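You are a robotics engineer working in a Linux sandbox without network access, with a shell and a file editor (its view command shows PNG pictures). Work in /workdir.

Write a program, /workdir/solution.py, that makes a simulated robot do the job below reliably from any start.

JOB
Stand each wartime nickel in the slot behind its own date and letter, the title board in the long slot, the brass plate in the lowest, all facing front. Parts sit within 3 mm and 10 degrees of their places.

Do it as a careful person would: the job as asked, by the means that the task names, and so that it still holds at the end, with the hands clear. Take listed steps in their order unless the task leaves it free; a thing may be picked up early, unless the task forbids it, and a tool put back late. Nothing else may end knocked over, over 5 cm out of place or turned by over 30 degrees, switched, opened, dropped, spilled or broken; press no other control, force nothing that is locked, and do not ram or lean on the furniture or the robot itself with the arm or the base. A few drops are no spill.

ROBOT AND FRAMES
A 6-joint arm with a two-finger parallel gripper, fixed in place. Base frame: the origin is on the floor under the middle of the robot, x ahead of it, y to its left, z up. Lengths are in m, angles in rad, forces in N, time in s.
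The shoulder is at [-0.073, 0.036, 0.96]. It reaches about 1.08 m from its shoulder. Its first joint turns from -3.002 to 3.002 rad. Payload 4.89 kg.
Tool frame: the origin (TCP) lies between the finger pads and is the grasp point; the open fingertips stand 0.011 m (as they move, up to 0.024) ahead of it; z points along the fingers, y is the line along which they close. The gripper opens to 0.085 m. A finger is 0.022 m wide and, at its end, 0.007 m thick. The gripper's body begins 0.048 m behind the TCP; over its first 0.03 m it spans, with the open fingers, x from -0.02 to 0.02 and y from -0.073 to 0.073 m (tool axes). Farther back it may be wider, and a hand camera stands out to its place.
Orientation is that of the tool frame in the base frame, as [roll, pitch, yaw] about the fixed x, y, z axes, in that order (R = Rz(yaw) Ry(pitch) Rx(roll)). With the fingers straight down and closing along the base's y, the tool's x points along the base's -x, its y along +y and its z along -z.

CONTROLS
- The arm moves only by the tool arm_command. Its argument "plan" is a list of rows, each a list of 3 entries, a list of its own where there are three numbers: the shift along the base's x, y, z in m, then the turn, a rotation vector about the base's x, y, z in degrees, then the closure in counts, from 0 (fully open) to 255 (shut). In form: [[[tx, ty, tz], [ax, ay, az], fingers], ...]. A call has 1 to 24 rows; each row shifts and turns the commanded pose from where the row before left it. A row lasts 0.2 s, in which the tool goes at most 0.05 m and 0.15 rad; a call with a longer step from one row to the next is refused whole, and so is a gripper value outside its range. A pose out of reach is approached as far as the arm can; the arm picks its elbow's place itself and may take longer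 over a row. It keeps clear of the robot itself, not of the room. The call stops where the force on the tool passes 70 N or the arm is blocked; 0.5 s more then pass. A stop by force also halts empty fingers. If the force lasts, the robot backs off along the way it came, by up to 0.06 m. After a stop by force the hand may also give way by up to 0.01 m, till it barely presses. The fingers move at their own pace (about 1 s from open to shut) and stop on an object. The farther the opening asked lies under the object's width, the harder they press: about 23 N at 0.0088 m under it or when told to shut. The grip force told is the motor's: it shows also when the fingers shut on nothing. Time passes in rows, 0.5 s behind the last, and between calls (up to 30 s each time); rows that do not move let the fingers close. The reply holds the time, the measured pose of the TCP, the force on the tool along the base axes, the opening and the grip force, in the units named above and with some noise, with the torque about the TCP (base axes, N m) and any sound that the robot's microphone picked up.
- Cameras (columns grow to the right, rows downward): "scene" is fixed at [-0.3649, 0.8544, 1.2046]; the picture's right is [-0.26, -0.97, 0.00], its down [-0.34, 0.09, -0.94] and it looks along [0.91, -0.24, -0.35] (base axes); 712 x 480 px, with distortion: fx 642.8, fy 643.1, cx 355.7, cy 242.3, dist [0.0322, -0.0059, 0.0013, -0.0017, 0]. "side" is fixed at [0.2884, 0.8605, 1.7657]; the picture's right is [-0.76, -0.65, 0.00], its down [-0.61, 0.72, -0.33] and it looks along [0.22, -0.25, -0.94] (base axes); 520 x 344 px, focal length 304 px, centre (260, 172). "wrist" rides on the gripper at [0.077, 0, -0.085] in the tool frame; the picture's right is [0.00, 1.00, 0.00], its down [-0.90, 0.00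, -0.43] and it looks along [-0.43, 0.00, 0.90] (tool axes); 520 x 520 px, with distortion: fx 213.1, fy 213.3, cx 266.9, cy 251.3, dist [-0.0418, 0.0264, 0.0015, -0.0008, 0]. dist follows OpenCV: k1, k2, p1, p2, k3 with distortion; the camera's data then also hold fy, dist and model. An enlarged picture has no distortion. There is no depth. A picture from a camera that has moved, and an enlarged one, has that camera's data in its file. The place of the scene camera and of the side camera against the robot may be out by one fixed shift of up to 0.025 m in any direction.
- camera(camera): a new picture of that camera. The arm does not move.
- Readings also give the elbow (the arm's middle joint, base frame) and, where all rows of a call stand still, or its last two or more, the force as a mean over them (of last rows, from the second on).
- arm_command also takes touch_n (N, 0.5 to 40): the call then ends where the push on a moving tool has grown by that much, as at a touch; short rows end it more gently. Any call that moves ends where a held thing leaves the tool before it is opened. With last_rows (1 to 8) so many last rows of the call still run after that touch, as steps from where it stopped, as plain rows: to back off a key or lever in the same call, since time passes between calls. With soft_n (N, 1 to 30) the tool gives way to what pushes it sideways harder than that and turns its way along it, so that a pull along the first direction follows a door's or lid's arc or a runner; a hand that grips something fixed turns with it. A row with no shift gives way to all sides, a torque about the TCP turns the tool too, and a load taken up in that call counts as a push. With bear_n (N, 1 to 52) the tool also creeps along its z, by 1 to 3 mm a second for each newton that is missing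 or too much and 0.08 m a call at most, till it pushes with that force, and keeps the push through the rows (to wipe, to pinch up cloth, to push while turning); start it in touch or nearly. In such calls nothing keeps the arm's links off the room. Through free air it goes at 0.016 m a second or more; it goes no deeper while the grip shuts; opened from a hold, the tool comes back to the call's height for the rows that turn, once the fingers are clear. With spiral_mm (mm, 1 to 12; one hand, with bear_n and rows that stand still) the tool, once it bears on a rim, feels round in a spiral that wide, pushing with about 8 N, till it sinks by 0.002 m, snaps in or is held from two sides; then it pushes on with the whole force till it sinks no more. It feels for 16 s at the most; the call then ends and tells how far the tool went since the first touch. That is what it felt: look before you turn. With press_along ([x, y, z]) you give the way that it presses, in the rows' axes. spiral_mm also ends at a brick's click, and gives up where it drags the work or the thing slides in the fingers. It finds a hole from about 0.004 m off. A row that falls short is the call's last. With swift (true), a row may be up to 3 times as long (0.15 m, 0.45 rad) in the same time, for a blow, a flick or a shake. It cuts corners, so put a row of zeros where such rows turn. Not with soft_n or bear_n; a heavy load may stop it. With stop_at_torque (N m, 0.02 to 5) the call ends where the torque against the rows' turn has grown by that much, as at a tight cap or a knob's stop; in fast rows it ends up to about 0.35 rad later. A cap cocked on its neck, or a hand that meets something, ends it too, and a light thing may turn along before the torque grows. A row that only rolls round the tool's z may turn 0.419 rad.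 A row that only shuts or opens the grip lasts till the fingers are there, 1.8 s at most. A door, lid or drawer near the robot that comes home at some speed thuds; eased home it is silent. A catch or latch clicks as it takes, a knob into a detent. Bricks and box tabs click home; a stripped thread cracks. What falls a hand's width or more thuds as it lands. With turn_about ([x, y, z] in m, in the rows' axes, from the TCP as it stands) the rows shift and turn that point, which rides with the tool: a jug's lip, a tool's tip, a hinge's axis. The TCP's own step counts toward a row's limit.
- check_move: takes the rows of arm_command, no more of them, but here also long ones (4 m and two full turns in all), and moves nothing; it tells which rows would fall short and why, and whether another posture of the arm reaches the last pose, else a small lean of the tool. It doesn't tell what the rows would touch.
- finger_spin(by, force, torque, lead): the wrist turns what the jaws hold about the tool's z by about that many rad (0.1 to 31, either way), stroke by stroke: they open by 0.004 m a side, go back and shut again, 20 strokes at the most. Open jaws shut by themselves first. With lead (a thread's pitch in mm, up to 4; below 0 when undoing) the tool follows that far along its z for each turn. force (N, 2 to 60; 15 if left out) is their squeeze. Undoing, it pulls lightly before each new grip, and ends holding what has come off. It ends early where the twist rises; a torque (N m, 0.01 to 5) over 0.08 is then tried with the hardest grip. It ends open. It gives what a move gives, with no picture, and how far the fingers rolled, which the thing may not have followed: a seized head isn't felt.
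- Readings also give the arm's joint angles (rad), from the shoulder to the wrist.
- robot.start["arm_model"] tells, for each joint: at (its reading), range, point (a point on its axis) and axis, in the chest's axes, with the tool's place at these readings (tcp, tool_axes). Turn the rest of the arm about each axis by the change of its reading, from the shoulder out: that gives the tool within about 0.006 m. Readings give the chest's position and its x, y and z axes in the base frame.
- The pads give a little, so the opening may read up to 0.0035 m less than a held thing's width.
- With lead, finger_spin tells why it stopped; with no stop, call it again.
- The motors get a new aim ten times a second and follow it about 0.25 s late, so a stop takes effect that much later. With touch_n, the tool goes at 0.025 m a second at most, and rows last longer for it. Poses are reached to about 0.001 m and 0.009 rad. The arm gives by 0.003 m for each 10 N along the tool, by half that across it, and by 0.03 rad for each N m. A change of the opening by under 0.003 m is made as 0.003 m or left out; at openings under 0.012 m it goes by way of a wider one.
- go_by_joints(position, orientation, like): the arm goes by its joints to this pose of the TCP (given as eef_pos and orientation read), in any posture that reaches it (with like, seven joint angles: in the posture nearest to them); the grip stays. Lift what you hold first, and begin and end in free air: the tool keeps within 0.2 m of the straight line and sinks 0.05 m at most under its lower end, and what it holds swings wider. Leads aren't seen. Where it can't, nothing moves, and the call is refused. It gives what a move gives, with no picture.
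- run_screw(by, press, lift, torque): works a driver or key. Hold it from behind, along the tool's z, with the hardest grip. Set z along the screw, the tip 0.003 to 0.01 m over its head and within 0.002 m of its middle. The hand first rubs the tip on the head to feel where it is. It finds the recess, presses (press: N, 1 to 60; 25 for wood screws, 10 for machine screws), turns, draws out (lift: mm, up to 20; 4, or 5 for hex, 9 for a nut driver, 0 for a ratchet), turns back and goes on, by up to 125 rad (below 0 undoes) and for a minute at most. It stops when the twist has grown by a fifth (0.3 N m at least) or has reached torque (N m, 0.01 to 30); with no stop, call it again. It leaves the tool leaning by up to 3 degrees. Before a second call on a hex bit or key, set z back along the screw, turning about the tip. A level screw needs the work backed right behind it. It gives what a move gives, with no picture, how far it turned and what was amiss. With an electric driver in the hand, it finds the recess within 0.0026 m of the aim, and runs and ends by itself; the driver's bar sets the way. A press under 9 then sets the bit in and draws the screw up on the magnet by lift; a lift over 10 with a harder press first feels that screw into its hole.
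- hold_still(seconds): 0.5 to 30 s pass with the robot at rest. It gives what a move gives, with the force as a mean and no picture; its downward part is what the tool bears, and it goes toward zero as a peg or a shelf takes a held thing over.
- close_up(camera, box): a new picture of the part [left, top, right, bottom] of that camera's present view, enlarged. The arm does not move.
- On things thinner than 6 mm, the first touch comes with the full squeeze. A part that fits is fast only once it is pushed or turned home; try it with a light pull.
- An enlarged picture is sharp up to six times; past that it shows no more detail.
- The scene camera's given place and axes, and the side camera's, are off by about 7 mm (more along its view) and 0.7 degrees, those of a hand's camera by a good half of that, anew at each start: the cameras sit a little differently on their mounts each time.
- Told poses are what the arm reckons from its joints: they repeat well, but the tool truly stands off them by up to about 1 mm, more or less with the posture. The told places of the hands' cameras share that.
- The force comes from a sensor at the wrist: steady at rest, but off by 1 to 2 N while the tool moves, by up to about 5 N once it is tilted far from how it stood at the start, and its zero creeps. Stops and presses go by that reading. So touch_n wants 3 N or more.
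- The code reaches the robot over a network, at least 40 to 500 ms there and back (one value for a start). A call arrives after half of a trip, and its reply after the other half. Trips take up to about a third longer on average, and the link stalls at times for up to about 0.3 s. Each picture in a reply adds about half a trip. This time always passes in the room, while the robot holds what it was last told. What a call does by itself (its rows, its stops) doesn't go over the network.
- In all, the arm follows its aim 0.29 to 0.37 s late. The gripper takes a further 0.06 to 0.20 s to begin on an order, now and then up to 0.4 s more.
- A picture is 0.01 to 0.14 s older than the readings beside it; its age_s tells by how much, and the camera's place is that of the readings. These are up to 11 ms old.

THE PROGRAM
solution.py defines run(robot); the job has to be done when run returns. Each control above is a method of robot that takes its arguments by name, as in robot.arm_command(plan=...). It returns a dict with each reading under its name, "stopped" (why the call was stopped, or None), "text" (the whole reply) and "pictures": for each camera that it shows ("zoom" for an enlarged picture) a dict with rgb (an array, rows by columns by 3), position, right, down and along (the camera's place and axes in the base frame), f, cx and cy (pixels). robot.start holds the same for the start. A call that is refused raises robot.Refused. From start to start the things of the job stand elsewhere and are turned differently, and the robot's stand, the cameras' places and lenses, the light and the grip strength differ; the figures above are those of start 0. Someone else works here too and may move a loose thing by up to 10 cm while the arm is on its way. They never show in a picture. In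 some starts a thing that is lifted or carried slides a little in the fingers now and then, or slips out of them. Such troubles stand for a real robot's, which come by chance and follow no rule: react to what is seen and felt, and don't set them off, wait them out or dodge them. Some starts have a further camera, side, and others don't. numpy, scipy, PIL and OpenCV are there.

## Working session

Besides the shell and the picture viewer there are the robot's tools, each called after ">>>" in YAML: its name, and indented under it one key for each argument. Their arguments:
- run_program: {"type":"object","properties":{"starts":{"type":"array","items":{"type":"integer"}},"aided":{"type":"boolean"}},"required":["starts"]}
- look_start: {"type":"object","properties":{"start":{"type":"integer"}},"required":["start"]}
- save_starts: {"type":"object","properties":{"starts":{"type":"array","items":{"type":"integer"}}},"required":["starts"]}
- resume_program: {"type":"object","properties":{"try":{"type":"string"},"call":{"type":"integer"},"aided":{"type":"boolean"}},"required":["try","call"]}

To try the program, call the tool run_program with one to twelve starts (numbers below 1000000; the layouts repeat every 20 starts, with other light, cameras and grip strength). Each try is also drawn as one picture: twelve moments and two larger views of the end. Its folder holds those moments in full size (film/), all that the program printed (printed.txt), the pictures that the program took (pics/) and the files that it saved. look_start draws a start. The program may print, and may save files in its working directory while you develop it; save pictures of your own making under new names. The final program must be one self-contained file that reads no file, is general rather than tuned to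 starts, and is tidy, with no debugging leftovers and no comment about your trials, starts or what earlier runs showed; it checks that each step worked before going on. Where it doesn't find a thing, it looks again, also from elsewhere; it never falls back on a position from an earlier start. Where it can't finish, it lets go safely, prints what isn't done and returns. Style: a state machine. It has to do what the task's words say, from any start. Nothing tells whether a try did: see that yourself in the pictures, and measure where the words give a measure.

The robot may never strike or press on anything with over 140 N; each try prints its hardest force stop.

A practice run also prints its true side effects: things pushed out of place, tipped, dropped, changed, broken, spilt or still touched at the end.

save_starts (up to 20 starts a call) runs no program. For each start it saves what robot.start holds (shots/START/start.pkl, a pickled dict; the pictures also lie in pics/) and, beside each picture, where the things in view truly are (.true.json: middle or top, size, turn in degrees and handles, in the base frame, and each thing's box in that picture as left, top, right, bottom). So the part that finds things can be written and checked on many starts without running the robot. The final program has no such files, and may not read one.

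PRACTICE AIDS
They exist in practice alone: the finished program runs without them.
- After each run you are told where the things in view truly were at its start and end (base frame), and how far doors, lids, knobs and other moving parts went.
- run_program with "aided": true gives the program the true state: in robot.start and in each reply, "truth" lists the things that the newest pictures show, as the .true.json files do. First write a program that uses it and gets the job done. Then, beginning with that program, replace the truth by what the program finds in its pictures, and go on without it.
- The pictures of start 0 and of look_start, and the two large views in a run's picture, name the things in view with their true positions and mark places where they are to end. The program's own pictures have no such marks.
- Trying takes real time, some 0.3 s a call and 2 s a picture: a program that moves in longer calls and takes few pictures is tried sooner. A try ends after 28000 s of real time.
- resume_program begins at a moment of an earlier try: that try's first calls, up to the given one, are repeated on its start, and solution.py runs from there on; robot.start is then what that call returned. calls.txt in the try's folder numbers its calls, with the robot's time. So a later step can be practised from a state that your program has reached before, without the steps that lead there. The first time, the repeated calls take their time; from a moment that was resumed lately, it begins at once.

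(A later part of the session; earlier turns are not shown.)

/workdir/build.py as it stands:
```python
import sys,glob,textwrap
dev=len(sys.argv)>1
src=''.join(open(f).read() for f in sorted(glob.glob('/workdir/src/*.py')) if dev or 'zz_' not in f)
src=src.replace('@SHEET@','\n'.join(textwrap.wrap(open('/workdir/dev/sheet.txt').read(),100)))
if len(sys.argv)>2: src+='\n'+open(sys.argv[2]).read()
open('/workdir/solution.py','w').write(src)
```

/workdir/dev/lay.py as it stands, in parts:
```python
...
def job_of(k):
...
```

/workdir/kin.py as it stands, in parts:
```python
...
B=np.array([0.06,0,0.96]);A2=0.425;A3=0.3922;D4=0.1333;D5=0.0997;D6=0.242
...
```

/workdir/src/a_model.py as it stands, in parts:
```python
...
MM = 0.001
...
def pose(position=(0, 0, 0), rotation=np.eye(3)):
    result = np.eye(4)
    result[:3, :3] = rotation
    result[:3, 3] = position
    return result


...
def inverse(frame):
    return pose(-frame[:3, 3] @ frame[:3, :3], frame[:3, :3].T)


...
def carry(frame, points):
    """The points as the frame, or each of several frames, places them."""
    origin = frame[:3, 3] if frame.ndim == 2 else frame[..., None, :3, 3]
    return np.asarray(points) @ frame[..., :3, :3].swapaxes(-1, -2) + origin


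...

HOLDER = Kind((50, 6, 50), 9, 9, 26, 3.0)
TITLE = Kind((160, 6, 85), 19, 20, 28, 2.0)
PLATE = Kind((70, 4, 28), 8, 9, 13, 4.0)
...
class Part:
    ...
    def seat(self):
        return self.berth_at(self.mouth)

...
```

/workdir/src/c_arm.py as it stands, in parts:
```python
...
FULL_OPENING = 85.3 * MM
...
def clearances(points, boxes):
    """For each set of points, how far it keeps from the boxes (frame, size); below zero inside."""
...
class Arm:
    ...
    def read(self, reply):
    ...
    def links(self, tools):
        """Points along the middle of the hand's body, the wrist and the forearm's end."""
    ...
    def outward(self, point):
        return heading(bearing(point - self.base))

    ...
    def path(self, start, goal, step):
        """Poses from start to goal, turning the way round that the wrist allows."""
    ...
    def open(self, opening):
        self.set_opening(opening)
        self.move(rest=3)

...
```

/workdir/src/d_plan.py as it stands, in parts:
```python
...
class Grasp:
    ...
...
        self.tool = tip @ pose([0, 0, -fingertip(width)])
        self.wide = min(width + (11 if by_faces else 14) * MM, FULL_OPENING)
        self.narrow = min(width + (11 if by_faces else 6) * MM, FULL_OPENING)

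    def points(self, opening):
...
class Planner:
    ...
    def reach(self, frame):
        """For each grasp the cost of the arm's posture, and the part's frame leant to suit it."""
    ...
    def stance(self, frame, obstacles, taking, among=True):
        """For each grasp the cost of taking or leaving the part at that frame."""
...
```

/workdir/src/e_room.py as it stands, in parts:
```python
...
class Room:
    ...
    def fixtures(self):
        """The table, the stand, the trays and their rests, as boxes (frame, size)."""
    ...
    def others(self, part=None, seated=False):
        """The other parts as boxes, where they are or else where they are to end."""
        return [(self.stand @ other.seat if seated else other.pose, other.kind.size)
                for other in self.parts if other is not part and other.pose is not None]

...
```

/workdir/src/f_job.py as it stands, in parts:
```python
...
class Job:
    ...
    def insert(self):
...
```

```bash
        """The frame of a part that lies or leans anyhow, and the views that show its lettering."""
        evidence = [Evidence(view, part, self.others(part)) for view in views]
        guesses = outline_guesses(evidence, part.kind, near) + [[part.rest], [part.rest @ HALF_TURNS[1]]]
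        frame, score = fit_outline(evidence, part.kind, guesses)
        frame, sightings = orient(views, part, frame, part.last)
        if (score > 0.45 or sightings) and not self.is_known(frame):
            return frame, [s.view for s in sightings]
        return None

E
rm src/e_job.py
cat > src/f_job.py <<'E'

# ---------------------------------------------------------------- the job

MOST_STATES = 900
MOST_ATTEMPTS = 16
MOST_SEARCHES = 3
TOUCH = 5
STAND_OUTLINE = corners([0.26, 0.14, 0.04]) + [0, -0.012, 0.05]
AROUND = np.array([[-0.14, 0, 0.21], [-0.04, 0.11, 0.23], [0.06, 0, 0.23], [-0.04, -0.11, 0.23]])
# Shifts along and across a slot at which to feel for it; the first is on the wood in front of it.
FEELS_BY_FACES = [(0, -5.5), (0, 0), (2.5, 0), (-2.5, 0), (5, 0), (-5, 0), (0, 1.8), (0, -1.8),
                  (7.5, 0), (-7.5, 0)]
FEELS_BY_EDGES = [(0, -6), (0, 0), (0, 2), (0, -2), (0, 4), (0, -4), (0, 6), (2, 0), (-2, 0)]


class Job:
    """The state machine. Each state is a method that returns the next one, or None at the end."""

    def __init__(self, robot):
        self.robot = robot
        self.arm = Arm(robot)
        self.eye = Eye(self.arm)
        self.room = Room(self.arm.base[2] - 0.2)
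        self.planners = {kind: Planner(self.arm, kind) for kind in (HOLDER, TITLE, PLATE)}
        self.chance = np.random.default_rng(0)
        self.part = None        # the part being dealt with
        self.fresh = None       # the part that has just been sighted
        self.grasp = None
        self.in_hand = None     # the held part's frame in the tool's
        self.source = None      # the tool's pose on taking it
        self.berth = None       # where in the stand it is to go
        self.misses = 0
        self.scans = 0
        self.inspected = False

    def run(self):
        state = self.find_stand
        for _ in range(MOST_STATES):
            state = self.step(state)
            if state is None:
                return
        if self.in_hand is not None:
            self.step(self.put_back)
        self.finish()

    def step(self, state):
        try:
            return state()
        except Slipped:
            return self.lose
        except self.robot.Refused:
            return self.regain

    # ------------------------------------------------------------ moving and looking

    def headroom(self, tools):
        """How far the tool must rise for the arm and its load to clear all that stands."""
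        boxes = self.room.fixtures() + self.room.others()
        top = max(self.room.table + 0.1, *(carry(f, corners(size))[:, 2].max() for f, size in boxes))
        points = hand_points(0.05)
        if self.in_hand is not None:
            points = np.vstack([points, carry(self.in_hand, corners(self.part.kind.size))])
        lowest = min(carry(tools, points)[..., 2].min(),
                     self.arm.links(tools)[..., 2].min() - LINK_RADIUS)
        return max(top + 18 * MM - lowest, 0)

    def aloft(self, tool):
        return shifted(tool, UP * self.headroom(tool))

    def cross_to(self, goal, rest=2):
        """Goes up and across until the tool is over the goal, clear of all that stands."""
        start, over = self.aloft(self.arm.aim), self.aloft(goal)
        extra = UP * self.headroom(np.array(self.arm.path(start, over, 0.05)))
        route = [shifted(start, extra)] * 2 if distance(start, self.arm.aim) > 3 * MM else []
        return self.arm.move(*route, shifted(over, extra), over, rest=rest)

    def come_down_on(self, goal):
        """Goes over the goal and down to it, feeling its way. Tells whether it got there."""
        return (self.cross_to(goal, rest=1)
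                and self.arm.move(self.aloft(goal), goal, step=0.012, touch=TOUCH))

    def view_from(self, place, points, like=None):
        self.cross_to(self.eye.vantage(place, points, self.arm.aim if like is None else like))
        return self.eye.look(points)

    def view_of_face(self, frame, kind, also=(), side=0.0):
        """A view of a part that stands at the frame, and of some more points."""
        outline = np.vstack([carry(frame, corners(kind.size + [0.03, 0.02, 0.01])), *also])
        offset = (turn(UP * side) @ frame)[:3, 1] * -0.115 + UP * 0.185
        return self.view_from(frame[:3, 3] + offset * (1.35 if kind is TITLE else 1), outline)

    def scan_views(self):
        """Wide views of the table, first of where the stand was or the fixed camera looks."""
        scene, stand = self.robot.start["pictures"]["scene"], self.room.stand
        aim = scene["position"] + scene["along"] * 1.15 if stand is None else stand[:3, 3]
        for side in np.array([0, 30, -30, 60, -60, 90, -90]) + self.chance.normal(0, 4, 7):
            angle = np.clip(bearing(aim - self.arm.base) + side * DEG, -2.6, 2.6)
            spot = self.arm.base * [1, 1, 0] + heading(angle) * 0.74 + UP * self.room.table
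            area = carry(upright(spot, angle), corners([0.42, 0.5, 0]))
            yield self.view_from(spot - 0.1 * heading(angle) + 0.42 * UP, area,
                                 tool_pose(spot, angle + math.pi))

    def resight_stand(self, toward=(0, 0, 0), like=None):
        """Looks at the stand from its front, or else for it. Gives the view, or None."""
        for retry in range(3):
            stand = self.room.stand
            place = np.array(toward) * [0.5, 0.2, 0] + [0, -0.04, 0.3 + 0.03 * retry]
            view = self.view_from(carry(stand, place), carry(stand, STAND_OUTLINE), like)
            if self.room.note_stand(view, True):
                if distance(stand, self.room.stand) < 15 * MM:
                    return view
            elif not any(self.room.note_stand(wide, True) for wide in self.scan_views()):
                break
            like = None
        return None

    # ------------------------------------------------------------ finding things

    def find_stand(self):
        self.scans += 1
        for view in self.scan_views() if self.scans <= MOST_SEARCHES else []:
            for rise in (0, 0.035, -0.035):
                found = self.room.spot_stand(view, self.room.table + rise, LOOSE)
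                if found:
                    self.room.stand = found[0]
                    return self.calibrate
        return self.find_stand if self.scans < MOST_SEARCHES else self.finish

    def calibrate(self):
        """Fits the camera's mount and the stand's frame to views from several sides."""
        room, groups = self.room, []
        stances = ((0, -28), (-80, 0), (-140, 10), (0, 12), (80, -20), (140, 0))
        for yaw, tilt in stances * 2:
            middle = carry(room.stand, LABELS.mean(axis=0))
            tool = tool_pose(middle, bearing(self.arm.base - middle) + yaw * DEG)
            tool = tool @ turn([0, tilt * DEG, 0]) @ pose(-CAMERA[:3, 3] + [0.035, 0, -0.25])
            self.cross_to(self.arm.drawn_in(tool, 10 * MM))
            view = self.eye.look(carry(room.stand, STAND_OUTLINE))
            found = (track(view, room.stand, room.labels, LOOSE, 10 * MM, 8)
                     or room.spot_stand(view, room.stand[2, 3], LOOSE))
            if found:
                groups.append(found[1])
                if self.fit_mount(sum(groups, []), found[0]) > 0.9:
                    groups = groups[-1:]
                    self.fit_mount(groups[0], found[0])
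            if len(groups) == len(stances):
                break
        if len(groups) < 3:
            return self.find_stand
        views = [group[0].view for group in groups]
        scores = sum(np.array([date_scores(view, room.stand @ label.place, label.size[0], "dark")
                               for label in room.labels]) for view in views)
        dates = [DATES[k] for k in linear_sum_assignment(-scores)[1]]
        room.labels = [label_print(k, date) for k, date in enumerate(dates)]
        for label, date in zip(LABELS, dates):
            room.named[date].mouth = label + LABEL_TO_SLOT
        self.fit_mount(sight_all(views, room.stand, room.labels, 2 * MM), room.stand)
        room.table = room.stand[2, 3]
        return self.survey

    def fit_mount(self, sightings, prior):
        """Sets the mount and the stand's frame; gives the worst view's error in pixels."""
        views = {s.view for s in sightings}
        spread = np.r_[[5 * MM] * 3, [0.6 * DEG] * 3, LOOSE]

        def misfit(change):
            for view in views:
                view.set_mount(change[:6] * spread[:6])
            frame = nudged(prior, change[6:] * spread[6:])
            return np.concatenate([s.misfit(frame) / 0.3 for s in sightings] + [change])
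        change = least_squares(misfit, np.zeros(12), loss="soft_l1", f_scale=2.0).x
        misfit(change)
        self.eye.mount = change[:6] * spread[:6]
        self.room.stand = nudged(prior, change[6:] * spread[6:])
        return max(np.median([np.abs(s.misfit(self.room.stand)).mean()
                              for s in sightings if s.view is view]) for view in views)

    def survey_spots(self):
        """Frames to look at from the front: beside the stand, and around the parts found there."""
        room, seen = self.room, []
        middle = bearing(room.stand[:3, 3] - self.arm.base)
        for radius, side in ((0.77, 25), (0.84, 38), (0.66, 32), (0.84, 14), (0.74, 55)):
            for angle in middle + (np.array([side, -side]) + self.chance.normal(0, 1.5, 2)) * DEG:
                spot = self.arm.base * [1, 1, 0] + heading(angle) * radius + UP * (room.table + 0.04)
                yield upright(spot, angle - math.pi / 2)
            for _ in range(2):
                found = [part.pose for part in room.parts if part.pose is not None and not part.moved]
                if found:
                    seen.append(max(found, key=lambda frame: min(
                        [1 / (1 + distance(frame, room.stand))] + [distance(frame, s) for s in seen])))
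                    yield seen[-1]

    def survey(self):
        """Looks over the trays until each part that has not been handled yet is found."""
        def missing():
            return [part for part in self.room.parts if part.pose is None and not part.moved]
        for spot in self.survey_spots():
            if not missing():
                break
            outward = self.arm.outward(spot[:3, 3])
            like = tool_pose(spot[:3, 3], bearing(-outward), np.cross(outward, UP) * 0.5)
            area = carry(spot, corners([0.32, 0.27, 0]))
            self.room.note_standing(self.view_from(carry(spot, [0, -0.23, 0.26]), area, like))
        for part in missing():
            part.searches += 1
        return self.choose

    def search(self):
        """Looks for a part around where it was last, from several sides."""
        part, room = self.part, self.room
        part.mislay()
        part.searches += 1
        last = part.last[:3, 3]
        spots = [last, part.rest[:3, 3]] + [last + 0.14 * heading(k * math.tau / 6) for k in range(6)]
        done = []
        for spot in spots:
            spot = np.array([*spot[:2], room.table + 0.025])
            if all(np.linalg.norm(spot - other) > 0.06 for other in done):
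                done.append(spot)
                found = self.locate(part, spot)
                if found and np.linalg.norm((found[0][:3, 3] - spot)[:2]) > 0.07:
                    found = self.locate(part, np.array([*found[0][:2, 3], spot[2]]))
                if found:
                    self.fresh = room.note_part(part, *found)
                    break
        return self.choose

    def locate(self, part, spot):
        """The part's frame near that spot and the views that show its lettering; or None."""
        axes = upright(spot, bearing(spot - self.arm.base))
        area = carry(axes, corners([0.2, 0.2, 0.04]) * (1.35 if part.kind is TITLE else 1))
        places = carry(axes, AROUND + self.chance.normal(0, 8 * MM, AROUND.shape))
        views = [self.view_from(place, area) for place in places]
        return self.room.by_lettering(views, part) or self.room.by_outline(views, part, spot)

    # ------------------------------------------------------------ choosing

    def plan(self, part, last=False):
        """The next move for a part as (cost, grasp, berth), now or once all others are placed."""
        room, planner = self.room, self.planners[part.kind]
        others = room.others(part, seated=last)
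        obstacles = room.fixtures() + others
        if self.in_hand is not None:
            take = np.where([grasp is self.grasp for grasp in planner.grasps], 0, np.inf)
        else:
            take = planner.stance(part.pose, obstacles, True,
                                  [grasp not in part.barred for grasp in planner.grasps])
        cost, grasp, _ = planner.first_move(take, [room.stand @ part.seat], obstacles)
        if cost < REGRASP_COST + 5:
            return cost, grasp, part.seat
        mouths = [other.mouth for other in room.parts if other.kind is part.kind and other is not part
                  and not room.covered(part, room.stand @ other.seat, others)]
        mouths.sort(key=lambda mouth: np.linalg.norm(carry(room.stand, mouth) - self.arm.base))
        berths = [part.berth_at(mouth, spin @ flip) for mouth in [part.mouth] + mouths[:2]
                  for spin in QUARTER_TURNS for flip in HALF_TURNS]
        cost, grasp, first = planner.first_move(take, [room.stand @ b for b in berths], obstacles)
        return cost, grasp, berths[first]

    def urgency(self, part, cost):
        """How much harder the part would be to place later on. Front rows go first."""
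        if part.berth is not None:
            return math.inf
        return min(self.plan(part, last=True)[0], 50) - cost - 10 * part.mouth[1]

    def choose(self):
        room = self.room
        todo = [part for part in room.parts if not part.placed
                and part.attempts < MOST_ATTEMPTS and part.searches < MOST_SEARCHES]
        if not todo:
            return self.finish if self.inspected else self.inspect
        for self.part in todo:
            if self.part.pose is None:
                return self.survey if self.part.last is None else self.search
        free = [part for part in todo if not room.covered(part, room.stand @ part.seat, room.others(part))]
        clear = [part for part in free if not room.covered(part, part.pose, room.others(part))]
        for group, kind in itertools.product((clear, free), (HOLDER, TITLE, PLATE)):
            costs = {part: self.plan(part)[0] for part in group if part.kind is kind}
            ready = [part for part, cost in costs.items() if cost < math.inf]
            if ready:
                self.part = max(ready, key=lambda part: len(ready) > 1 and self.urgency(part, costs[part]))
                return self.sight_part
        self.part = min(todo, key=lambda part: part.attempts)
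        self.part.attempts += 4
        self.part.barred.clear()
        return self.search

    # ------------------------------------------------------------ one part

    def sight_part(self):
        part, room = self.part, self.room
        if part is self.fresh:
            return self.take
        if part.moved:
            return self.search if part.berth is None else self.verify
        for side in (0, 30 * DEG):
            view = self.view_of_face(part.pose, part.kind, side=side)
            prior = shifted(part.pose, UP * (room.standing_height(part.kind) - part.pose[2, 3]))
            found = track(view, prior, part.prints, STANDING, 6 * MM)
            if found and (part.kind is not HOLDER or read_holder(view, found[0]) == part.name):
                room.note_rest(part, found[0])
                return self.take
        part.attempts += 1
        for other in room.parts:
            if not other.moved:
                other.mislay()
        return self.survey

    def take(self):
        part, arm = self.part, self.arm
        part.attempts += 1
        self.fresh, self.inspected, self.misses = None, False, 0
        cost, grasp, _ = self.plan(part)
        if cost == math.inf:
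            return self.choose
        frame = self.planners[part.kind].leant(part.pose, grasp)
        goal = frame @ grasp.tool
        before = goal @ pose([0, 0, -part.kind.overlap - 8 * MM])
        tip = [0, 0, fingertip(grasp.width)]
        arm.set_opening(grasp.wide)
        if not self.come_down_on(before):
            part.barred.append(grasp)
            return self.sight_part
        arm.settle(before, tip)
        if arm.move(shifted(arm.aim, (goal - before)[:3, 3]), step=4 * MM, rest=1, touch=TOUCH):
            arm.settle(goal, tip)
        if distance(arm.tool, goal) > 2.5 * MM or not arm.grip(grasp.width):
            part.barred.append(grasp)
            arm.open(grasp.wide)
            arm.move(before, step=0.01)
            return self.sight_part
        self.grasp, self.source, self.in_hand = grasp, arm.tool, inverse(grasp.tool)
        self.in_hand[[0, 2], 3] = (inverse(arm.tool) @ frame)[[0, 2], 3]
        part.mislay()
        part.moved = True
        return self.lift

    def lift(self):
        self.arm.move(shifted(self.arm.aim, UP * (self.part.kind.rest_height + 5 * MM)),
                      step=6 * MM, rest=0)
        return self.sight_slot

    def sight_slot(self):
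        """Sights the stand with the part in hand, and settles on the slot to put it in."""
        part = self.part
        berth = self.plan(part)[2]
        if not self.resight_stand(berth[:3, 3], self.room.stand @ berth @ self.grasp.tool):
            return self.put_back
        cost, _, self.berth = self.plan(part)
        return self.insert if cost < math.inf else self.put_back

    def goal(self, along=0, across=0):
        """The tool's pose with the part at its berth, shifted along and across the slot."""
        stand = self.room.stand
        frame = self.planners[self.part.kind].leant(stand @ self.berth, self.grasp)
        return shifted(frame @ inverse(self.in_hand), stand[:3, :2] @ [along * MM, across * MM])

    def push(self, goal, force):
        """Lowers the part on the goal and presses. Gives by how much it stays too high."""
        arm, depth = self.arm, self.part.kind.slot_depth
        foot = carry(inverse(goal), carry(goal, self.in_hand[:3, 3])
                     - UP * (np.abs(self.berth[2, :3]) @ self.part.kind.size) / 2)
        arm.settle(shifted(goal, UP * (arm.aim - goal)[2, 3]), foot)
        arm.move(shifted(arm.aim, UP * ((goal - arm.aim)[2, 3] + depth + 3 * MM)),
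                 step=3 * MM, rest=0, touch=TOUCH)
        arm.press(force)
        return (arm.tool - goal)[2, 3]

    def draw_out(self, goal, height):
        """Lifts the part until it is that high over the goal, and goes there."""
        over = shifted(goal, UP * height)
        self.arm.move(shifted(self.arm.aim, UP * (over - self.arm.aim)[2, 3]), over, step=5 * MM)

    def insert(self):
        depth, goal = self.part.kind.slot_depth, self.goal()
        arrived = self.come_down_on(shifted(goal, UP * (depth + HOVER)))
        gap = self.push(goal, self.grasp.force) if arrived else (self.arm.tool - goal)[2, 3]
        if -3 * MM < gap < 2.5 * MM:
            return self.release
        self.misses += 1
        self.draw_out(goal, max(gap, 0) + depth + 3 * MM)
        if self.misses == 1:
            return self.sight_slot
        return self.feel_about if 0 < gap < depth + 2 * HOVER else self.put_back

    def feel_about(self):
        """Finds the slot by touch, for a part that has slid in the fingers."""
        depth, heights = self.part.kind.slot_depth, {}
        clear = (self.arm.aim - self.goal())[2, 3]
        for feel in FEELS_BY_FACES if self.grasp.by_faces else FEELS_BY_EDGES:
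            self.draw_out(self.goal(*feel), clear)
            heights[feel] = self.push(self.goal(*feel), self.grasp.force * (1 if heights else 1.6))
            deepest, rim = min(heights, key=heights.get), max(heights.values())
            if rim - heights[deepest] > 0.45 * depth:
                if deepest != feel:
                    self.draw_out(self.goal(*deepest), clear)
                    self.push(self.goal(*deepest), self.grasp.force)
                return self.release
        self.draw_out(self.goal(), clear)
        return self.put_back

    def let_go(self):
        self.arm.open(self.grasp.narrow)
        self.in_hand = None
        self.arm.move(self.arm.aim @ pose([0, 0, -self.part.kind.overlap - 8 * MM]), step=0.012, rest=0)

    def release(self):
        self.part.berth, self.part.pose = self.berth, self.room.stand @ self.berth
        self.part.barred.clear()
        self.let_go()
        return self.verify

    def put_back(self):
        """Sets the held part down where it was taken from."""
        if self.come_down_on(shifted(self.source, UP * (self.part.kind.rest_height + HOVER))):
            self.arm.press(6)
        self.part.barred.append(self.grasp)
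        self.part.attempts += 2
        self.let_go()
        return self.choose

    def verify(self):
        """Checks that the part stands down in the slot, and which way round."""
        part, room = self.part, self.room
        for side in (0, 25 * DEG):
            labels = carry(room.stand, LABELS)
            nearest = labels[np.argsort(np.linalg.norm(labels - part.pose[:3, 3], axis=1))[:4]]
            also = (nearest[:, None] + corners([0.05, 0.05, 0])).reshape(-1, 3)
            view = self.view_of_face(part.pose, part.kind, also, side)
            stand_seen = room.note_stand(view, False)
            if room.note_slotted(view, part):
                self.fresh = part
                return self.choose
            if not stand_seen:
                self.resight_stand()
        part.mislay()
        return self.choose

    # ------------------------------------------------------------ troubles and the end

    def lose(self):
        """The part has slipped out: it is to be looked for under the hand."""
        self.part.mislay()
        self.part.last, self.in_hand = self.arm.tool @ self.in_hand, None
        return self.choose

    def regain(self):
        """After a refused call: takes new readings and goes on from where the arm is."""
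        self.arm.read(self.robot.hold_still(seconds=0.5))
        self.arm.aim = self.arm.tool
        if self.in_hand is not None:
            return self.put_back
        return self.choose if self.room.parts[0].mouth is not None else self.find_stand

    def inspect(self):
        """Checks once more that all the placed parts still stand as they should."""
        self.inspected = True
        view = self.resight_stand([0, -0.5, 0])
        for self.part in [part for part in self.room.parts if part.placed]:
            if not (view and self.room.note_slotted(view, self.part)):
                self.verify()
        return self.choose

    def finish(self):
        self.arm.move(shifted(self.aloft(self.arm.aim), UP * 0.03))
        missing = [part.name for part in self.room.parts if not part.placed]
        print("Not done: " + ", ".join(missing) if missing else "All parts stand in their slots.")


def run(robot):
    Job(robot).run()
E
python3 - <<'E'
p='/workdir/src/b_vision.py'; s=open(p).read()
s=s.replace("""    def __init__(self, view, points, pixels, score):
        self.view, self.points, self.pixels, self.score = view, points, pixels, score
""","""    def __init__(self, view, lettering, points, pixels, score):
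        self.view, self.lettering = view, lettering
        self.points, self.pixels, self.score = points, pixels, score
""")
s=s.replace("""    return Sighting(view, on_plane(lettering.place, grid, spots + margin),
                    view.project(found), score)
""","""    return Sighting(view, lettering, on_plane(lettering.place, grid, spots + margin),
                    view.project(found), score)


def sight_all(views, frame, prints, reach):
    found = (sight(view, frame, lettering, reach) for view in views for lettering in prints)
    return [sighting for sighting in found if sighting]
""")
s=s.replace("""sightings = [s for s in (sight(view, frame, p, window) for p in prints) if s]""","sightings = sight_all([view], frame, prints, window)")
open(p,'w').write(s)
p='/workdir/src/b_vision2.py'; s=open(p).read()
s=s.replace("""    seen = [[s for view in views for p in part.prints for s in [sight(view, option, p, 3 * MM)] if s]
            for option in same]
""","""    seen = [sight_all(views, option, part.prints, 3 * MM) for option in same]
""")
open(p,'w').write(s)
p='/workdir/src/a_model.py'; s=open(p).read()
s=s.replace("""    def __init__(self, ink, width, place, tone):
        self.ink, self.place, self.tone = ink, place, tone
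""","""    def __init__(self, ink, width, place, tone, date=None):
        self.ink, self.place, self.tone, self.date = ink, place, tone, date
""")
s=s.replace("""pose(LABELS[index]), "dark")""","""pose(LABELS[index]), "dark", date)""")
s=s.replace("DATE_INK[date], 43.2, 0, 16.5","DATE_INK[date], 43.0, 0, 16.5")
open(p,'w').write(s)
p='/workdir/src/d_plan.py'; s=open(p).read()
s=s.replace("""    def __init__(self, tip, width, by_faces, cost, give=(0, 0, 0)):
        self.tip, self.width, self.by_faces, self.cost = tip, width, by_faces, cost
        self.give = np.array(give)
""","""    def __init__(self, tip, width, by_faces, cost, give):
        self.width, self.by_faces, self.cost, self.give = width, by_faces, cost, give
        self.force = 12 if cost < 6 else 7
""")
open(p,'w').write(s)
E
cat > dev/lay.py <<'E'
import sys,pickle,time,copy; sys.path.insert(0,'/workdir')
import solution as S
from solution import *
import kin
np.set_printoptions(precision=2,suppress=True,linewidth=200)
class R: 
    Refused=KeyboardInterrupt
    def __init__(s,k): s.start=pickle.load(open(f'/workdir/shots/{k}/start.pkl','rb'))
LEFT={"1944 D":(-80,-134),"1942 S":(0,-134),"1945 D":(80,-134),"1943 D":(-80,-68),"1945 S":(0,-68),"1943 S":(80,-68)}
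RIGHT={"1945 P":(-80,-134),"1943 P":(0,-134),"1944 S":(80,-134),"1942 P":(-80,-68),"1944 P":(0,-68)}
_P={}
_Pl=S.Planner
def _mk(arm,kind):
    if kind not in _P: _P[kind]=_Pl(arm,kind)
    p=copy.copy(_P[kind]); p.arm=arm; return p
S.Planner=_mk
def job_of(k):
    j=Job(R(k)); r=j.room; T=kin.truth(k); f=lambda n:[t for t in T if n in t['name']]
    st=f('stand')[0]; r.table=.76; r.stand=upright([*st['centre'][:2],.76],st['yaw']*DEG)
    P=r.named
    for i,d in enumerate(DATES): P[d].mouth=LABELS[i]+LABEL_TO_SLOT
    for name,arr in(('brass plate',LEFT),('title board',RIGHT)):
        t=f(name)
        if not t: print('missing',name); continue
        t=t[0]; F=upright(t['centre'],t['yaw']*DEG); P[name].pose=P[name].rest=F
        for d,(x,y) in arr.items():
            G=F@pose([x*MM,y*MM,0]); G[2,3]=.793
            h=min(f('holder'),key=lambda h:np.linalg.norm(h['centre']-G[:3,3]))
            if np.linalg.norm(h['centre']-G[:3,3])<.006: G=upright(h['centre'],h['yaw']*DEG)
            P[d].pose=P[d].rest=G
    return j
def gdesc(g,F=None):
    z=g.tool[:3,2]; s=('F' if g.by_faces else 'E' if g.force==12 else 'C')
    return s+(f"{math.degrees(math.acos(-(F@g.tool)[2,2])):.0f}" if F is not None else '')
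def simulate(j,verbose=True):
    out=[]; tot=0
    for it in range(40):
        st=j.choose()
        if st.__name__!='sight_part': break
        p=j.part; cost,g,b=j.plan(p); F=p.pose
        p.pose=j.room.stand@b; p.berth=b; p.moved=True; p.placed=np.allclose(b,p.seat)
        out.append(f"{p.name[2:6] if p.kind is HOLDER else p.name[:2]}:{gdesc(g,F)}>{gdesc(g,p.pose)[1:]}:{cost:.0f}{'' if p.placed else '*'}")
    return st.__name__,out
E
cat > dev/p1.py <<'E'
import sys; sys.path.insert(0,'/workdir/dev')
from lay import *
for k in eval(sys.argv[1]):
    t=time.time(); j=job_of(k); t1=time.time(); st,out=simulate(j); print(k,f"{t1-t:.1f}+{time.time()-t1:.0f}s",st,' '.join(out),flush=True)
print({k.size[0]:len(p.grasps) for k,p in j.planners.items()})
E
python3 build.py && (python3 dev/p1.py "range(0,10)" > /tmp/a.txt 2>&1 & OMP_NUM_THREADS=1 python3 dev/p1.py "range(10,20)" > /tmp/b.txt 2>&1; wait; cat /tmp/a.txt /tmp/b.txt)
```

```text
0 0.7+32s inspect 45 P:F0>0:0 45 D:F0>0:0 43 D:E15>15:5 45 S:F8>8:1 42 P:F0>0:2 42 S:F0>0:2 43 P:F0>0:2 43 S:F0>0:2 44 P:F0>0:2 44 D:F0>0:2 44 S:F0>0:2 ti:F0>0:3 br:E23>23:5
1 0.0+27s inspect 45 D:F0>0:0 45 P:F0>0:0 45 S:F0>0:0 42 P:F0>0:2 42 S:F0>0:2 43 P:F0>0:2 43 D:F0>0:2 43 S:F0>0:2 44 P:F0>0:2 44 D:F0>0:2 44 S:F0>0:2 ti:F0>0:0 br:E8>8:1
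2 0.0+23s inspect 45 D:F0>0:0 43 D:E8>8:5 45 P:F0>0:0 45 S:F0>0:0 42 P:F0>0:2 42 S:F0>0:2 43 P:F0>0:2 43 S:F0>0:2 44 P:F0>0:2 44 D:F0>0:2 44 S:F0>0:2 ti:F8>8:1 br:E15>15:3
3 0.0+87s search 45 D:F0>0:0 45 P:F15>15:1 42 S:F0>0:17* 42 S:E23>23:7 45 S:F0>0:0 43 D:E8>8:5 43 P:F0>0:2 44 P:F0>0:6 44 D:F0>0:2 44 S:F0>0:2 ti:F0>0:6 br:E8>8:14* br:E0>0:3
4 0.0+29s inspect 45 D:F0>0:0 43 D:E15>15:5 45 P:F0>0:0 45 S:F0>0:0 42 P:F0>0:2 42 S:F0>0:2 43 P:F0>0:2 43 S:F0>0:2 44 P:F0>0:2 44 D:F0>0:2 44 S:F0>0:2 ti:F0>0:0 br:E15>15:3
5 0.0+20s inspect 45 D:F0>0:0 45 S:F0>0:0 45 P:F0>0:0 42 P:F0>0:2 42 S:F0>0:2 43 P:F0>0:2 43 D:F0>0:2 43 S:F0>0:2 44 P:F0>0:2 44 D:F0>0:2 44 S:F0>0:2 ti:F0>0:0 br:E0>0:0
6 0.0+40s search 45 D:F0>0:0 45 P:F15>15:1 42 S:E15>15:7 45 S:F0>0:0 43 D:E8>8:5 43 P:F0>0:2 44 P:F0>0:6 44 D:F0>0:2 44 S:F0>0:2 ti:F0>0:2
7 0.0+12s inspect 45 D:F0>0:0 45 P:F0>0:0 45 S:F0>0:0 42 P:F0>0:2 42 S:F0>0:2 43 P:F0>0:2 43 D:F0>0:2 43 S:F0>0:2 44 P:F0>0:2 44 D:F0>0:2 44 S:F0>0:2 ti:F0>0:0 br:E0>0:0
8 0.0+11s inspect 45 D:F0>0:0 45 P:F0>0:0 45 S:F0>0:0 42 P:F0>0:2 42 S:F0>0:2 43 P:F0>0:2 43 D:F0>0:2 43 S:F0>0:2 44 P:F0>0:2 44 D:F0>0:2 44 S:F0>0:2 ti:F0>0:0 br:E0>0:0
9 0.0+12s inspect 45 D:F0>0:0 45 P:F0>0:0 45 S:F0>0:0 42 P:F0>0:2 42 S:F0>0:2 43 P:F0>0:2 43 D:F0>0:2 43 S:F0>0:2 44 P:F0>0:2 44 D:F0>0:2 44 S:F0>0:2 ti:F0>0:0 br:E0>0:0
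{np.float64(0.05): 928, np.float64(0.16): 516, np.float64(0.07): 928}
10 0.7+19s inspect 45 D:F0>0:0 45 P:F0>0:0 45 S:F0>0:0 42 P:F0>0:2 42 S:F0>0:2 43 P:F0>0:2 43 D:F0>0:2 43 S:F0>0:2 44 P:F0>0:2 44 D:F0>0:2 44 S:F0>0:2 ti:F0>0:0 br:E0>0:1
11 0.0+21s inspect 45 D:F0>0:0 45 S:F0>0:0 45 P:F0>0:0 42 P:F0>0:2 42 S:F0>0:2 43 P:F0>0:2 43 D:F0>0:4 43 S:F0>0:2 44 P:F0>0:2 44 D:F0>0:2 44 S:F0>0:2 ti:F0>0:0 br:E8>8:1
12 0.0+20s inspect 45 D:F0>0:0 45 P:F0>0:0 45 S:F0>0:0 43 D:E8>8:5 42 P:F0>0:2 42 S:F0>0:2 43 P:F0>0:2 43 S:F0>0:2 44 P:F0>0:2 44 D:F0>0:2 44 S:F0>0:2 ti:F0>0:0 br:E15>15:3
13 0.0+22s inspect 45 D:F0>0:0 45 P:F0>0:0 45 S:F0>0:0 42 P:F0>0:2 42 S:F0>0:2 43 P:F0>0:2 43 D:F0>0:2 43 S:F0>0:2 44 P:F0>0:2 44 D:F0>0:2 44 S:F0>0:2 ti:F0>0:0 br:E0>0:0
14 0.0+24s inspect 45 P:F0>0:0 45 D:F0>0:0 45 S:F0>0:0 42 P:F0>0:2 42 S:F0>0:2 43 P:F0>0:2 43 D:F0>0:2 43 S:F0>0:2 44 P:F0>0:2 44 D:F0>0:2 44 S:F0>0:2 ti:F0>0:0 br:E0>0:0
15 0.0+21s inspect 45 D:F0>0:0 45 P:F0>0:0 45 S:F0>0:0 42 P:F0>0:2 42 S:F0>0:2 43 P:F0>0:2 43 D:F0>0:2 43 S:F0>0:2 44 P:F0>0:2 44 D:F0>0:2 44 S:F0>0:2 ti:F0>0:0 br:E0>0:0
16 0.0+22s inspect 45 D:F0>0:0 45 P:F0>0:0 45 S:F0>0:0 42 P:F0>0:2 42 S:F0>0:2 43 P:F0>0:2 43 D:F0>0:2 43 S:F0>0:2 44 P:F0>0:2 44 D:F0>0:2 44 S:F0>0:2 ti:F0>0:0 br:E0>0:0
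17 0.0+19s inspect 45 D:F0>0:0 43 D:E15>15:5 45 P:F0>0:0 45 S:F0>0:0 42 P:F0>0:2 42 S:F0>0:2 43 P:F0>0:2 43 S:F0>0:2 44 P:F0>0:2 44 D:F0>0:2 44 S:F0>0:2 ti:F0>0:0 br:E15>15:3
18 0.0+21s inspect 45 D:F0>0:0 45 P:F0>0:0 45 S:F0>0:0 42 P:F0>0:2 42 S:F0>0:2 43 P:F0>0:2 43 D:F0>0:2 43 S:F0>0:2 44 P:F0>0:2 44 D:F0>0:2 44 S:F0>0:2 ti:F0>0:0 br:E0>0:0
19 0.0+21s inspect 45 D:F0>0:0 45 P:F0>0:0 45 S:F0>0:0 42 P:F0>0:2 42 S:F0>0:2 43 P:F0>0:2 43 D:F0>0:2 43 S:F0>0:2 44 P:F0>0:2 44 D:F0>0:2 44 S:F0>0:2 ti:F0>0:0 br:E8>8:1
{np.float64(0.05): 928, np.float64(0.16): 516, np.float64(0.07): 928}
```

```bash
cd /workdir && python3 - <<'E'
p='/workdir/src/d_plan.py'; s=open(p).read()
s=s.replace("""        self.wide = min(width + (11 if by_faces else 14) * MM, FULL_OPENING)
        self.narrow = min(width + (11 if by_faces else 6) * MM, FULL_OPENING)
""","""        self.wide = min(width + (10 if by_faces else 14) * MM, FULL_OPENING)
        self.narrow = min(max(width + 6 * MM, 13 * MM), FULL_OPENING)
""")
open(p,'w').write(s)
p='/workdir/src/a_model.py'; s=open(p).read()
s=s.replace("9, 9, 26, 3.0","9, 9, 25, 3.0")
open(p,'w').write(s)
E
python3 build.py; export OMP_NUM_THREADS=1; (python3 dev/p1.py "(3,)" & python3 dev/p1.py "(6,0)"; wait)
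```

```text
3 0.6+10s inspect 45 D:F0>0:0 45 P:F15>15:1 45 S:F0>0:0 42 P:F23>23:3 42 S:F8>8:2 43 P:F0>0:1 43 D:F8>8:2 43 S:F23>23:3 44 P:F8>8:2 44 D:F0>0:1 44 S:F0>0:1 ti:F0>0:6 br:E8>8:14* br:E0>0:3
{np.float64(0.05): 928, np.float64(0.16): 516, np.float64(0.07): 928}
6 0.6+12s search 45 D:F0>0:0 45 P:F15>15:1 45 S:F0>0:0 42 P:F30>30:4 42 S:F15>15:3 43 P:F0>0:1 43 D:F8>8:2 43 S:F23>23:3 44 P:F8>8:2 44 D:F0>0:1 44 S:F0>0:1 ti:F0>0:2
0 0.0+14s inspect 45 D:F0>0:0 45 P:F0>0:0 45 S:F8>8:1 42 P:F0>0:1 42 S:F0>0:1 43 P:F0>0:1 43 D:F23>23:3 43 S:F0>0:1 44 P:F0>0:1 44 D:F0>0:1 44 S:F0>0:1 ti:F0>0:3 br:E23>23:5
{np.float64(0.05): 928, np.float64(0.16): 516, np.float64(0.07): 928}
```

```bash
cd /workdir && cat > dev/p2.py <<'E'
import sys; sys.path.insert(0,'/workdir/dev')
from lay import *
for k in (3,6):
    j=job_of(k); r=j.room; p=r.named['brass plate']; pl=j.planners[PLATE]
    for o in r.parts:
        if o is not p: o.pose=r.stand@o.seat
    obs=r.fixtures()+r.others(p); seat=r.stand@p.seat
    print(k,'r',np.linalg.norm((p.pose[:3,3]-j.arm.base)[:2]),np.linalg.norm((seat[:3,3]-j.arm.base)[:2]), j.arm.outward(p.pose[:3,3])@p.pose[:3,:3], j.arm.outward(seat[:3,3])@seat[:3,:3])
    a=pl.reach(p.pose)[0]; b,fr=pl.reach(seat); A=pl.stance(p.pose,obs,True); B=pl.stance(seat,obs,False)
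    for i in np.flatnonzero(np.isfinite(a+b)):
        g=pl.grasps[i]
        if g.tool[2,0]<0: continue
        def why(F,pts): 
            P=carry(F,pts); c=[float(clearances(P,[o])) for o in obs]; m=int(np.argmin(c)); 
            cl=clearances(P[:,None],[obs[m]]); q=carry(inverse(g.tool),pts[np.argmin(cl)])*1000
            return f"{min(c)*1000:.1f}@{m}{q.round()} L{(clearances(j.arm.links(F@g.tool),obs)-.05)*1000:.0f}"
        print(' ',gdesc(g),g.tool[:3,2],g.tool[:3,3]*1000,f"{a[i]:.1f} {b[i]:.1f} {A[i]:.1f} {B[i]:.1f}",why(p.pose,pl.taking[i]),why(fr[i],pl.leaving[i]))
E
python3 dev/p2.py | cut -c1-190 | head -60
```

```text
3 r 0.9426290946072055 0.9126947469349536 [-0.44  0.9   0.  ] [-0.95 -0.31  0.  ]
  F [ 0.  0. -1.] [21.    0.   25.38] 9.3 0.0 9.3 inf 5.9@18[-11.  -7.  24.] L950 -2.1@2[-11. -19.  17.] L93
  F [ 0.  0. -1.] [21.    0.   25.38] 9.3 1.6 9.3 inf 5.9@18[-11.  -7.  24.] L950 -2.1@2[-11.  19.  17.] L93
  F [-0.13  0.   -0.99] [ 2.33  0.   25.23] 7.9 1.9 8.6 inf 4.5@18[-11.  -7.  24.] L950 -3.3@2[-11.  19.  17.] L79
  F [-0.13  0.   -0.99] [-8.17  0.   25.23] 9.1 1.9 9.7 inf 4.5@18[-11.  -7.  24.] L950 -3.3@2[-11.  19.  17.] L79
  F [-0.13  0.   -0.99] [12.83  0.   25.23] 5.7 1.9 6.2 inf 4.5@18[-11.  -7.  24.] L950 -3.3@2[-11.  19.  17.] L79
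  F [-0.13  0.   -0.99] [23.33  0.   25.23] 4.7 1.8 5.2 inf 4.5@18[-11.  -7.  24.] L950 -3.3@2[-11.  19.  17.] L79
  F [-0.26  0.   -0.97] [ 4.63  0.   24.77] 2.4 2.1 3.5 inf 3.3@18[-11.  -7.  24.] L950 -3.3@2[-11.  19.  17.] L67
  F [-0.26  0.   -0.97] [-5.87  0.   24.77] 4.6 2.1 5.9 inf 3.3@18[-11.  -7.  24.] L950 -3.3@2[-5. 19. 17.] L67
  F [-0.26  0.   -0.97] [15.13  0.   24.77] 1.4 2.1 2.6 inf 3.3@18[-11.  -7.  24.] L950 -3.3@2[-11.  19.  17.] L950
  F [-0.26  0.   -0.97] [-16.37   0.    24.77] 5.6 2.2 6.9 inf 3.3@18[-11.  -7.  24.] L950 -3.3@2[-11.  19.  17.] L62
  F [-0.26  0.   -0.97] [25.63  0.   24.77] 0.5 2.1 1.7 inf 3.3@18[-11.  -7.  24.] L950 -3.3@2[-5. 19. 17.] L950
  F [-0.38  0.   -0.92] [ 6.84  0.   24.02] 0.8 2.4 2.6 inf 2.2@18[-11.  -7.  24.] L950 -3.3@2[-11.  19.  17.] L69
  F [-0.38  0.   -0.92] [-3.66  0.   24.02] 0.8 2.4 2.6 inf 2.2@18[-11.  -7.  24.] L950 -3.3@2[-11.  19.  17.] L69
  F [-0.38  0.   -0.92] [17.34  0.   24.02] 0.8 2.3 2.6 inf 2.2@18[-11.  -7.  24.] L950 -3.3@2[-5. 19. 17.] L69
  F [-0.38  0.   -0.92] [-14.16   0.    24.02] 1.3 2.4 3.1 inf 2.2@18[-11.  -7.  24.] L950 -3.3@2[-5. 19. 17.] L44
  F [-0.38  0.   -0.92] [27.84  0.   24.02] 0.8 2.3 2.6 inf 2.2@18[-11.  -7.  24.] L950 -3.3@2[-11.  19.  17.] L950
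  F [-0.5   0.   -0.87] [ 8.94  0.   22.99] 1.0 2.7 3.5 inf 1.3@18[-11.  -7.  24.] L950 -3.3@2[-11.  19.  17.] L950
  F [-0.5   0.   -0.87] [-1.56  0.   22.99] 1.0 2.7 3.5 inf 1.3@18[-11.  -7.  24.] L950 -3.3@2[-11.  19.  17.] L42
  F [-0.5   0.   -0.87] [19.44  0.   22.99] 1.0 2.6 3.5 inf 1.3@18[-11.  -7.  24.] L950 -3.3@2[-11.  19.  17.] L950
  F [-0.5   0.   -0.87] [-12.06   0.    22.99] 1.0 2.7 3.5 inf 1.3@18[-11.  -7.  24.] L950 -3.3@2[-11.  19.  17.] L42
  F [-0.5   0.   -0.87] [29.94  0.   22.99] 1.0 2.6 3.5 inf 1.3@18[-11.  -7.  24.] L950 -3.3@2[-11.  19.  17.] L950
  F [-0.61  0.   -0.79] [10.89  0.   21.69] 1.3 3.0 inf inf 0.6@18[-11.  -7.  24.] L81 -3.3@2[-5. 19. 17.] L37
  F [-0.61  0.   -0.79] [ 0.39  0.   21.69] 1.3 3.0 inf inf 0.6@18[-11.  -7.  24.] L80 -3.3@2[-11.  19.  17.] L33
  F [-0.61  0.   -0.79] [21.39  0.   21.69] 1.3 3.0 inf inf 0.6@18[-11.  -7.  24.] L82 -3.3@2[-11.  19.  17.] L37
  F [-0.61  0.   -0.79] [-10.11   0.    21.69] 1.3 3.0 inf inf 0.6@18[-11.  -7.  24.] L80 -3.3@2[-11.  19.  17.] L33
  F [-0.61  0.   -0.79] [31.89  0.   21.69] 1.3 3.0 inf inf 0.6@18[-11.  -7.  24.] L83 -3.3@2[-11.  19.  17.] L37
  F [-0.71  0.   -0.71] [12.64  0.   20.14] 1.5 6.5 inf inf 0.1@18[-11.  -7.  24.] L61 -3.8@2[-6. 19. 17.] L32
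  F [-0.71  0.   -0.71] [ 2.14  0.   20.14] 1.5 6.6 inf inf 0.1@18[-11.  -7.  24.] L59 -3.8@2[-5. 19. 17.] L32
  F [-0.71  0.   -0.71] [23.14  0.   20.14] 1.5 6.5 inf inf 0.1@18[-11.  -7.  24.] L42 -3.8@2[-6. 19. 17.] L32
  F [-0.71  0.   -0.71] [-8.36  0.   20.14] 1.5 6.6 inf inf 0.1@18[-11.  -7.  24.] L58 -3.8@2[-5. 19. 17.] L32
  F [-0.71  0.   -0.71] [33.64  0.   20.14] 1.5 6.5 inf inf 0.1@18[-11.  -7.  24.] L43 -3.8@2[-6. 19. 17.] L32
  F [-0.71  0.   -0.71] [41.14  0.   12.64] 1.5 6.5 inf inf -3.6@18[-11.   2.  19.] L36 -6.9@1[-11.  13.  24.] L7
  F [-0.71  0.   -0.71] [41.14  0.   16.84] 1.5 6.5 inf inf -3.2@18[-11.  -2.  24.] L41 -3.8@2[-0. 19. 17.] L32
  F [-0.71  0.   -0.71] [41.14  0.    8.44] 1.5 6.5 inf inf -2.6@19[-11. -14.  24.] L32 -7.0@1[-5.  7. 24.] L3
  F [-0.71  0.   -0.71] [41.14  0.   21.04] 1.5 6.5 inf inf 1.0@18[-11.  -7.  24.] L45 -3.8@2[-6. 19. 17.] L32
  F [-0.71  0.   -0.71] [41.14  0.    4.24] 1.5 6.5 inf inf -4.3@18[-6. -2. 14.] L28 -6.8@1[-11.  19.  12.] L-1
  F [-0.79  0.   -0.61] [42.69  0.   10.89] 2.5 7.6 inf inf -4.4@18[-11.   2.  19.] L12 -7.0@1[-11.   7.  24.] L-8
  F [-0.79  0.   -0.61] [42.69  0.   15.09] 2.5 7.6 inf inf -3.5@18[-11.  -2.  24.] L16 -3.9@2[-6. 19.  7.] L-4
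  F [-0.79  0.   -0.61] [42.69  0.    6.69] 2.5 7.6 inf inf -2.9@19[-11. -14.  24.] L7 -7.0@1[-5. 13. 24.] L-12
  F [-0.79  0.   -0.61] [42.69  0.   19.29] 2.5 7.6 inf inf 0.7@18[-11.  -7.  24.] L20 -3.9@2[-11.  19.   7.] L0
  F [-0.79  0.   -0.61] [42.69  0.    2.49] 2.5 7.6 inf inf -4.1@18[-0. -2. 19.] L3 -8.0@2[-12.  24. -16.] L-14
  F [-0.87  0.   -0.5 ] [43.99  0.    8.94] 3.5 11.9 inf inf -3.9@18[-11.   2.  19.] L-8 -6.7@1[-11.   7.  24.] L-9
  F [-0.87  0.   -0.5 ] [43.99  0.   13.14] 3.5 11.9 inf inf -3.6@18[-11.  -2.  24.] L-8 -4.3@2[-11.  19.  -4.] L-9
  F [-0.87  0.   -0.5 ] [43.99  0.    4.74] 3.5 11.9 inf inf -3.0@19[-11. -14.  24.] L-8 -10.1@2[-14.  34. -20.] L-9
  F [-0.87  0.   -0.5 ] [43.99  0.   17.34] 3.5 11.9 inf inf 0.6@18[-11.  -7.  24.] L-7 -4.4@2[-5. 19. 12.] L-9
  F [-0.87  0.   -0.5 ] [43.99  0.    0.54] 3.5 11.9 inf inf -4.0@18[-0. -2. 19.] L-8 -14.3@2[-14.  34. -20.] L-9
6 r 0.9372356373932865 0.9324416415576086 [-0.46  0.89  0.  ] [-0.87 -0.5   0.  ]
  F [ 0.  0. -1.] [10.5   0.   25.38] 9.0 8.7 9.0 inf 5.9@18[-11.  -7.  24.] L950 -3.5@2[-11. -19.  17.] L81
  F [ 0.  0. -1.] [21.    0.   25.38] 7.9 2.2 7.9 inf 5.9@18[-11.  -7.  24.] L950 -2.1@2[-11. -19.  17.] L84
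  F [ 0.  0. -1.] [10.5   0.   25.38] 9.0 8.7 9.0 inf 5.9@18[-11.  -7.  24.] L950 -3.5@2[-11.  19.  17.] L81
  F [ 0.  0. -1.] [21.    0.   25.38] 7.9 2.2 7.9 inf 5.9@18[-11.  -7.  24.] L950 -2.1@2[-11.  19.  17.] L84
  F [-0.13  0.   -0.99] [ 2.33  0.   25.23] 5.3 0.3 5.8 inf 4.5@18[-11.  -7.  24.] L950 -3.3@2[-11.  19.  17.] L80
  F [-0.13  0.   -0.99] [-8.17  0.   25.23] 7.7 1.6 8.3 inf 4.5@18[-11.  -7.  24.] L950 -3.3@2[-11.  19.  17.] L80
  F [-0.13  0.   -0.99] [12.83  0.   25.23] 4.2 0.3 4.7 inf 4.5@18[-11.  -7.  24.] L950 -3.3@2[-11.  19.  17.] L80
  F [-0.13  0.   -0.99] [-18.67   0.    25.23] 8.8 6.0 9.5 inf 4.5@18[-11.  -7.  24.] L950 -3.9@2[-11.  19.  17.] L77
  F [-0.13  0.   -0.99] [23.33  0.   25.23] 2.0 0.3 2.3 inf 4.5@18[-11.  -7.  24.] L950 -3.3@2[-11.  19.  17.] L80
  F [-0.26  0.   -0.97] [ 4.63  0.   24.77] 0.7 0.5 1.9 inf 3.3@18[-11.  -7.  24.] L950 -3.3@2[-11.  19.  17.] L63
  F [-0.26  0.   -0.97] [-5.87  0.   24.77] 1.8 0.5 3.0 inf 3.3@18[-11.  -7.  24.] L950 -3.3@2[-11.  19.  17.] L63
  F [-0.26  0.   -0.97] [15.13  0.   24.77] 0.5 0.5 1.7 inf 3.3@18[-11.  -7.  24.] L950 -3.3@2[-11.  19.  17.] L63
```

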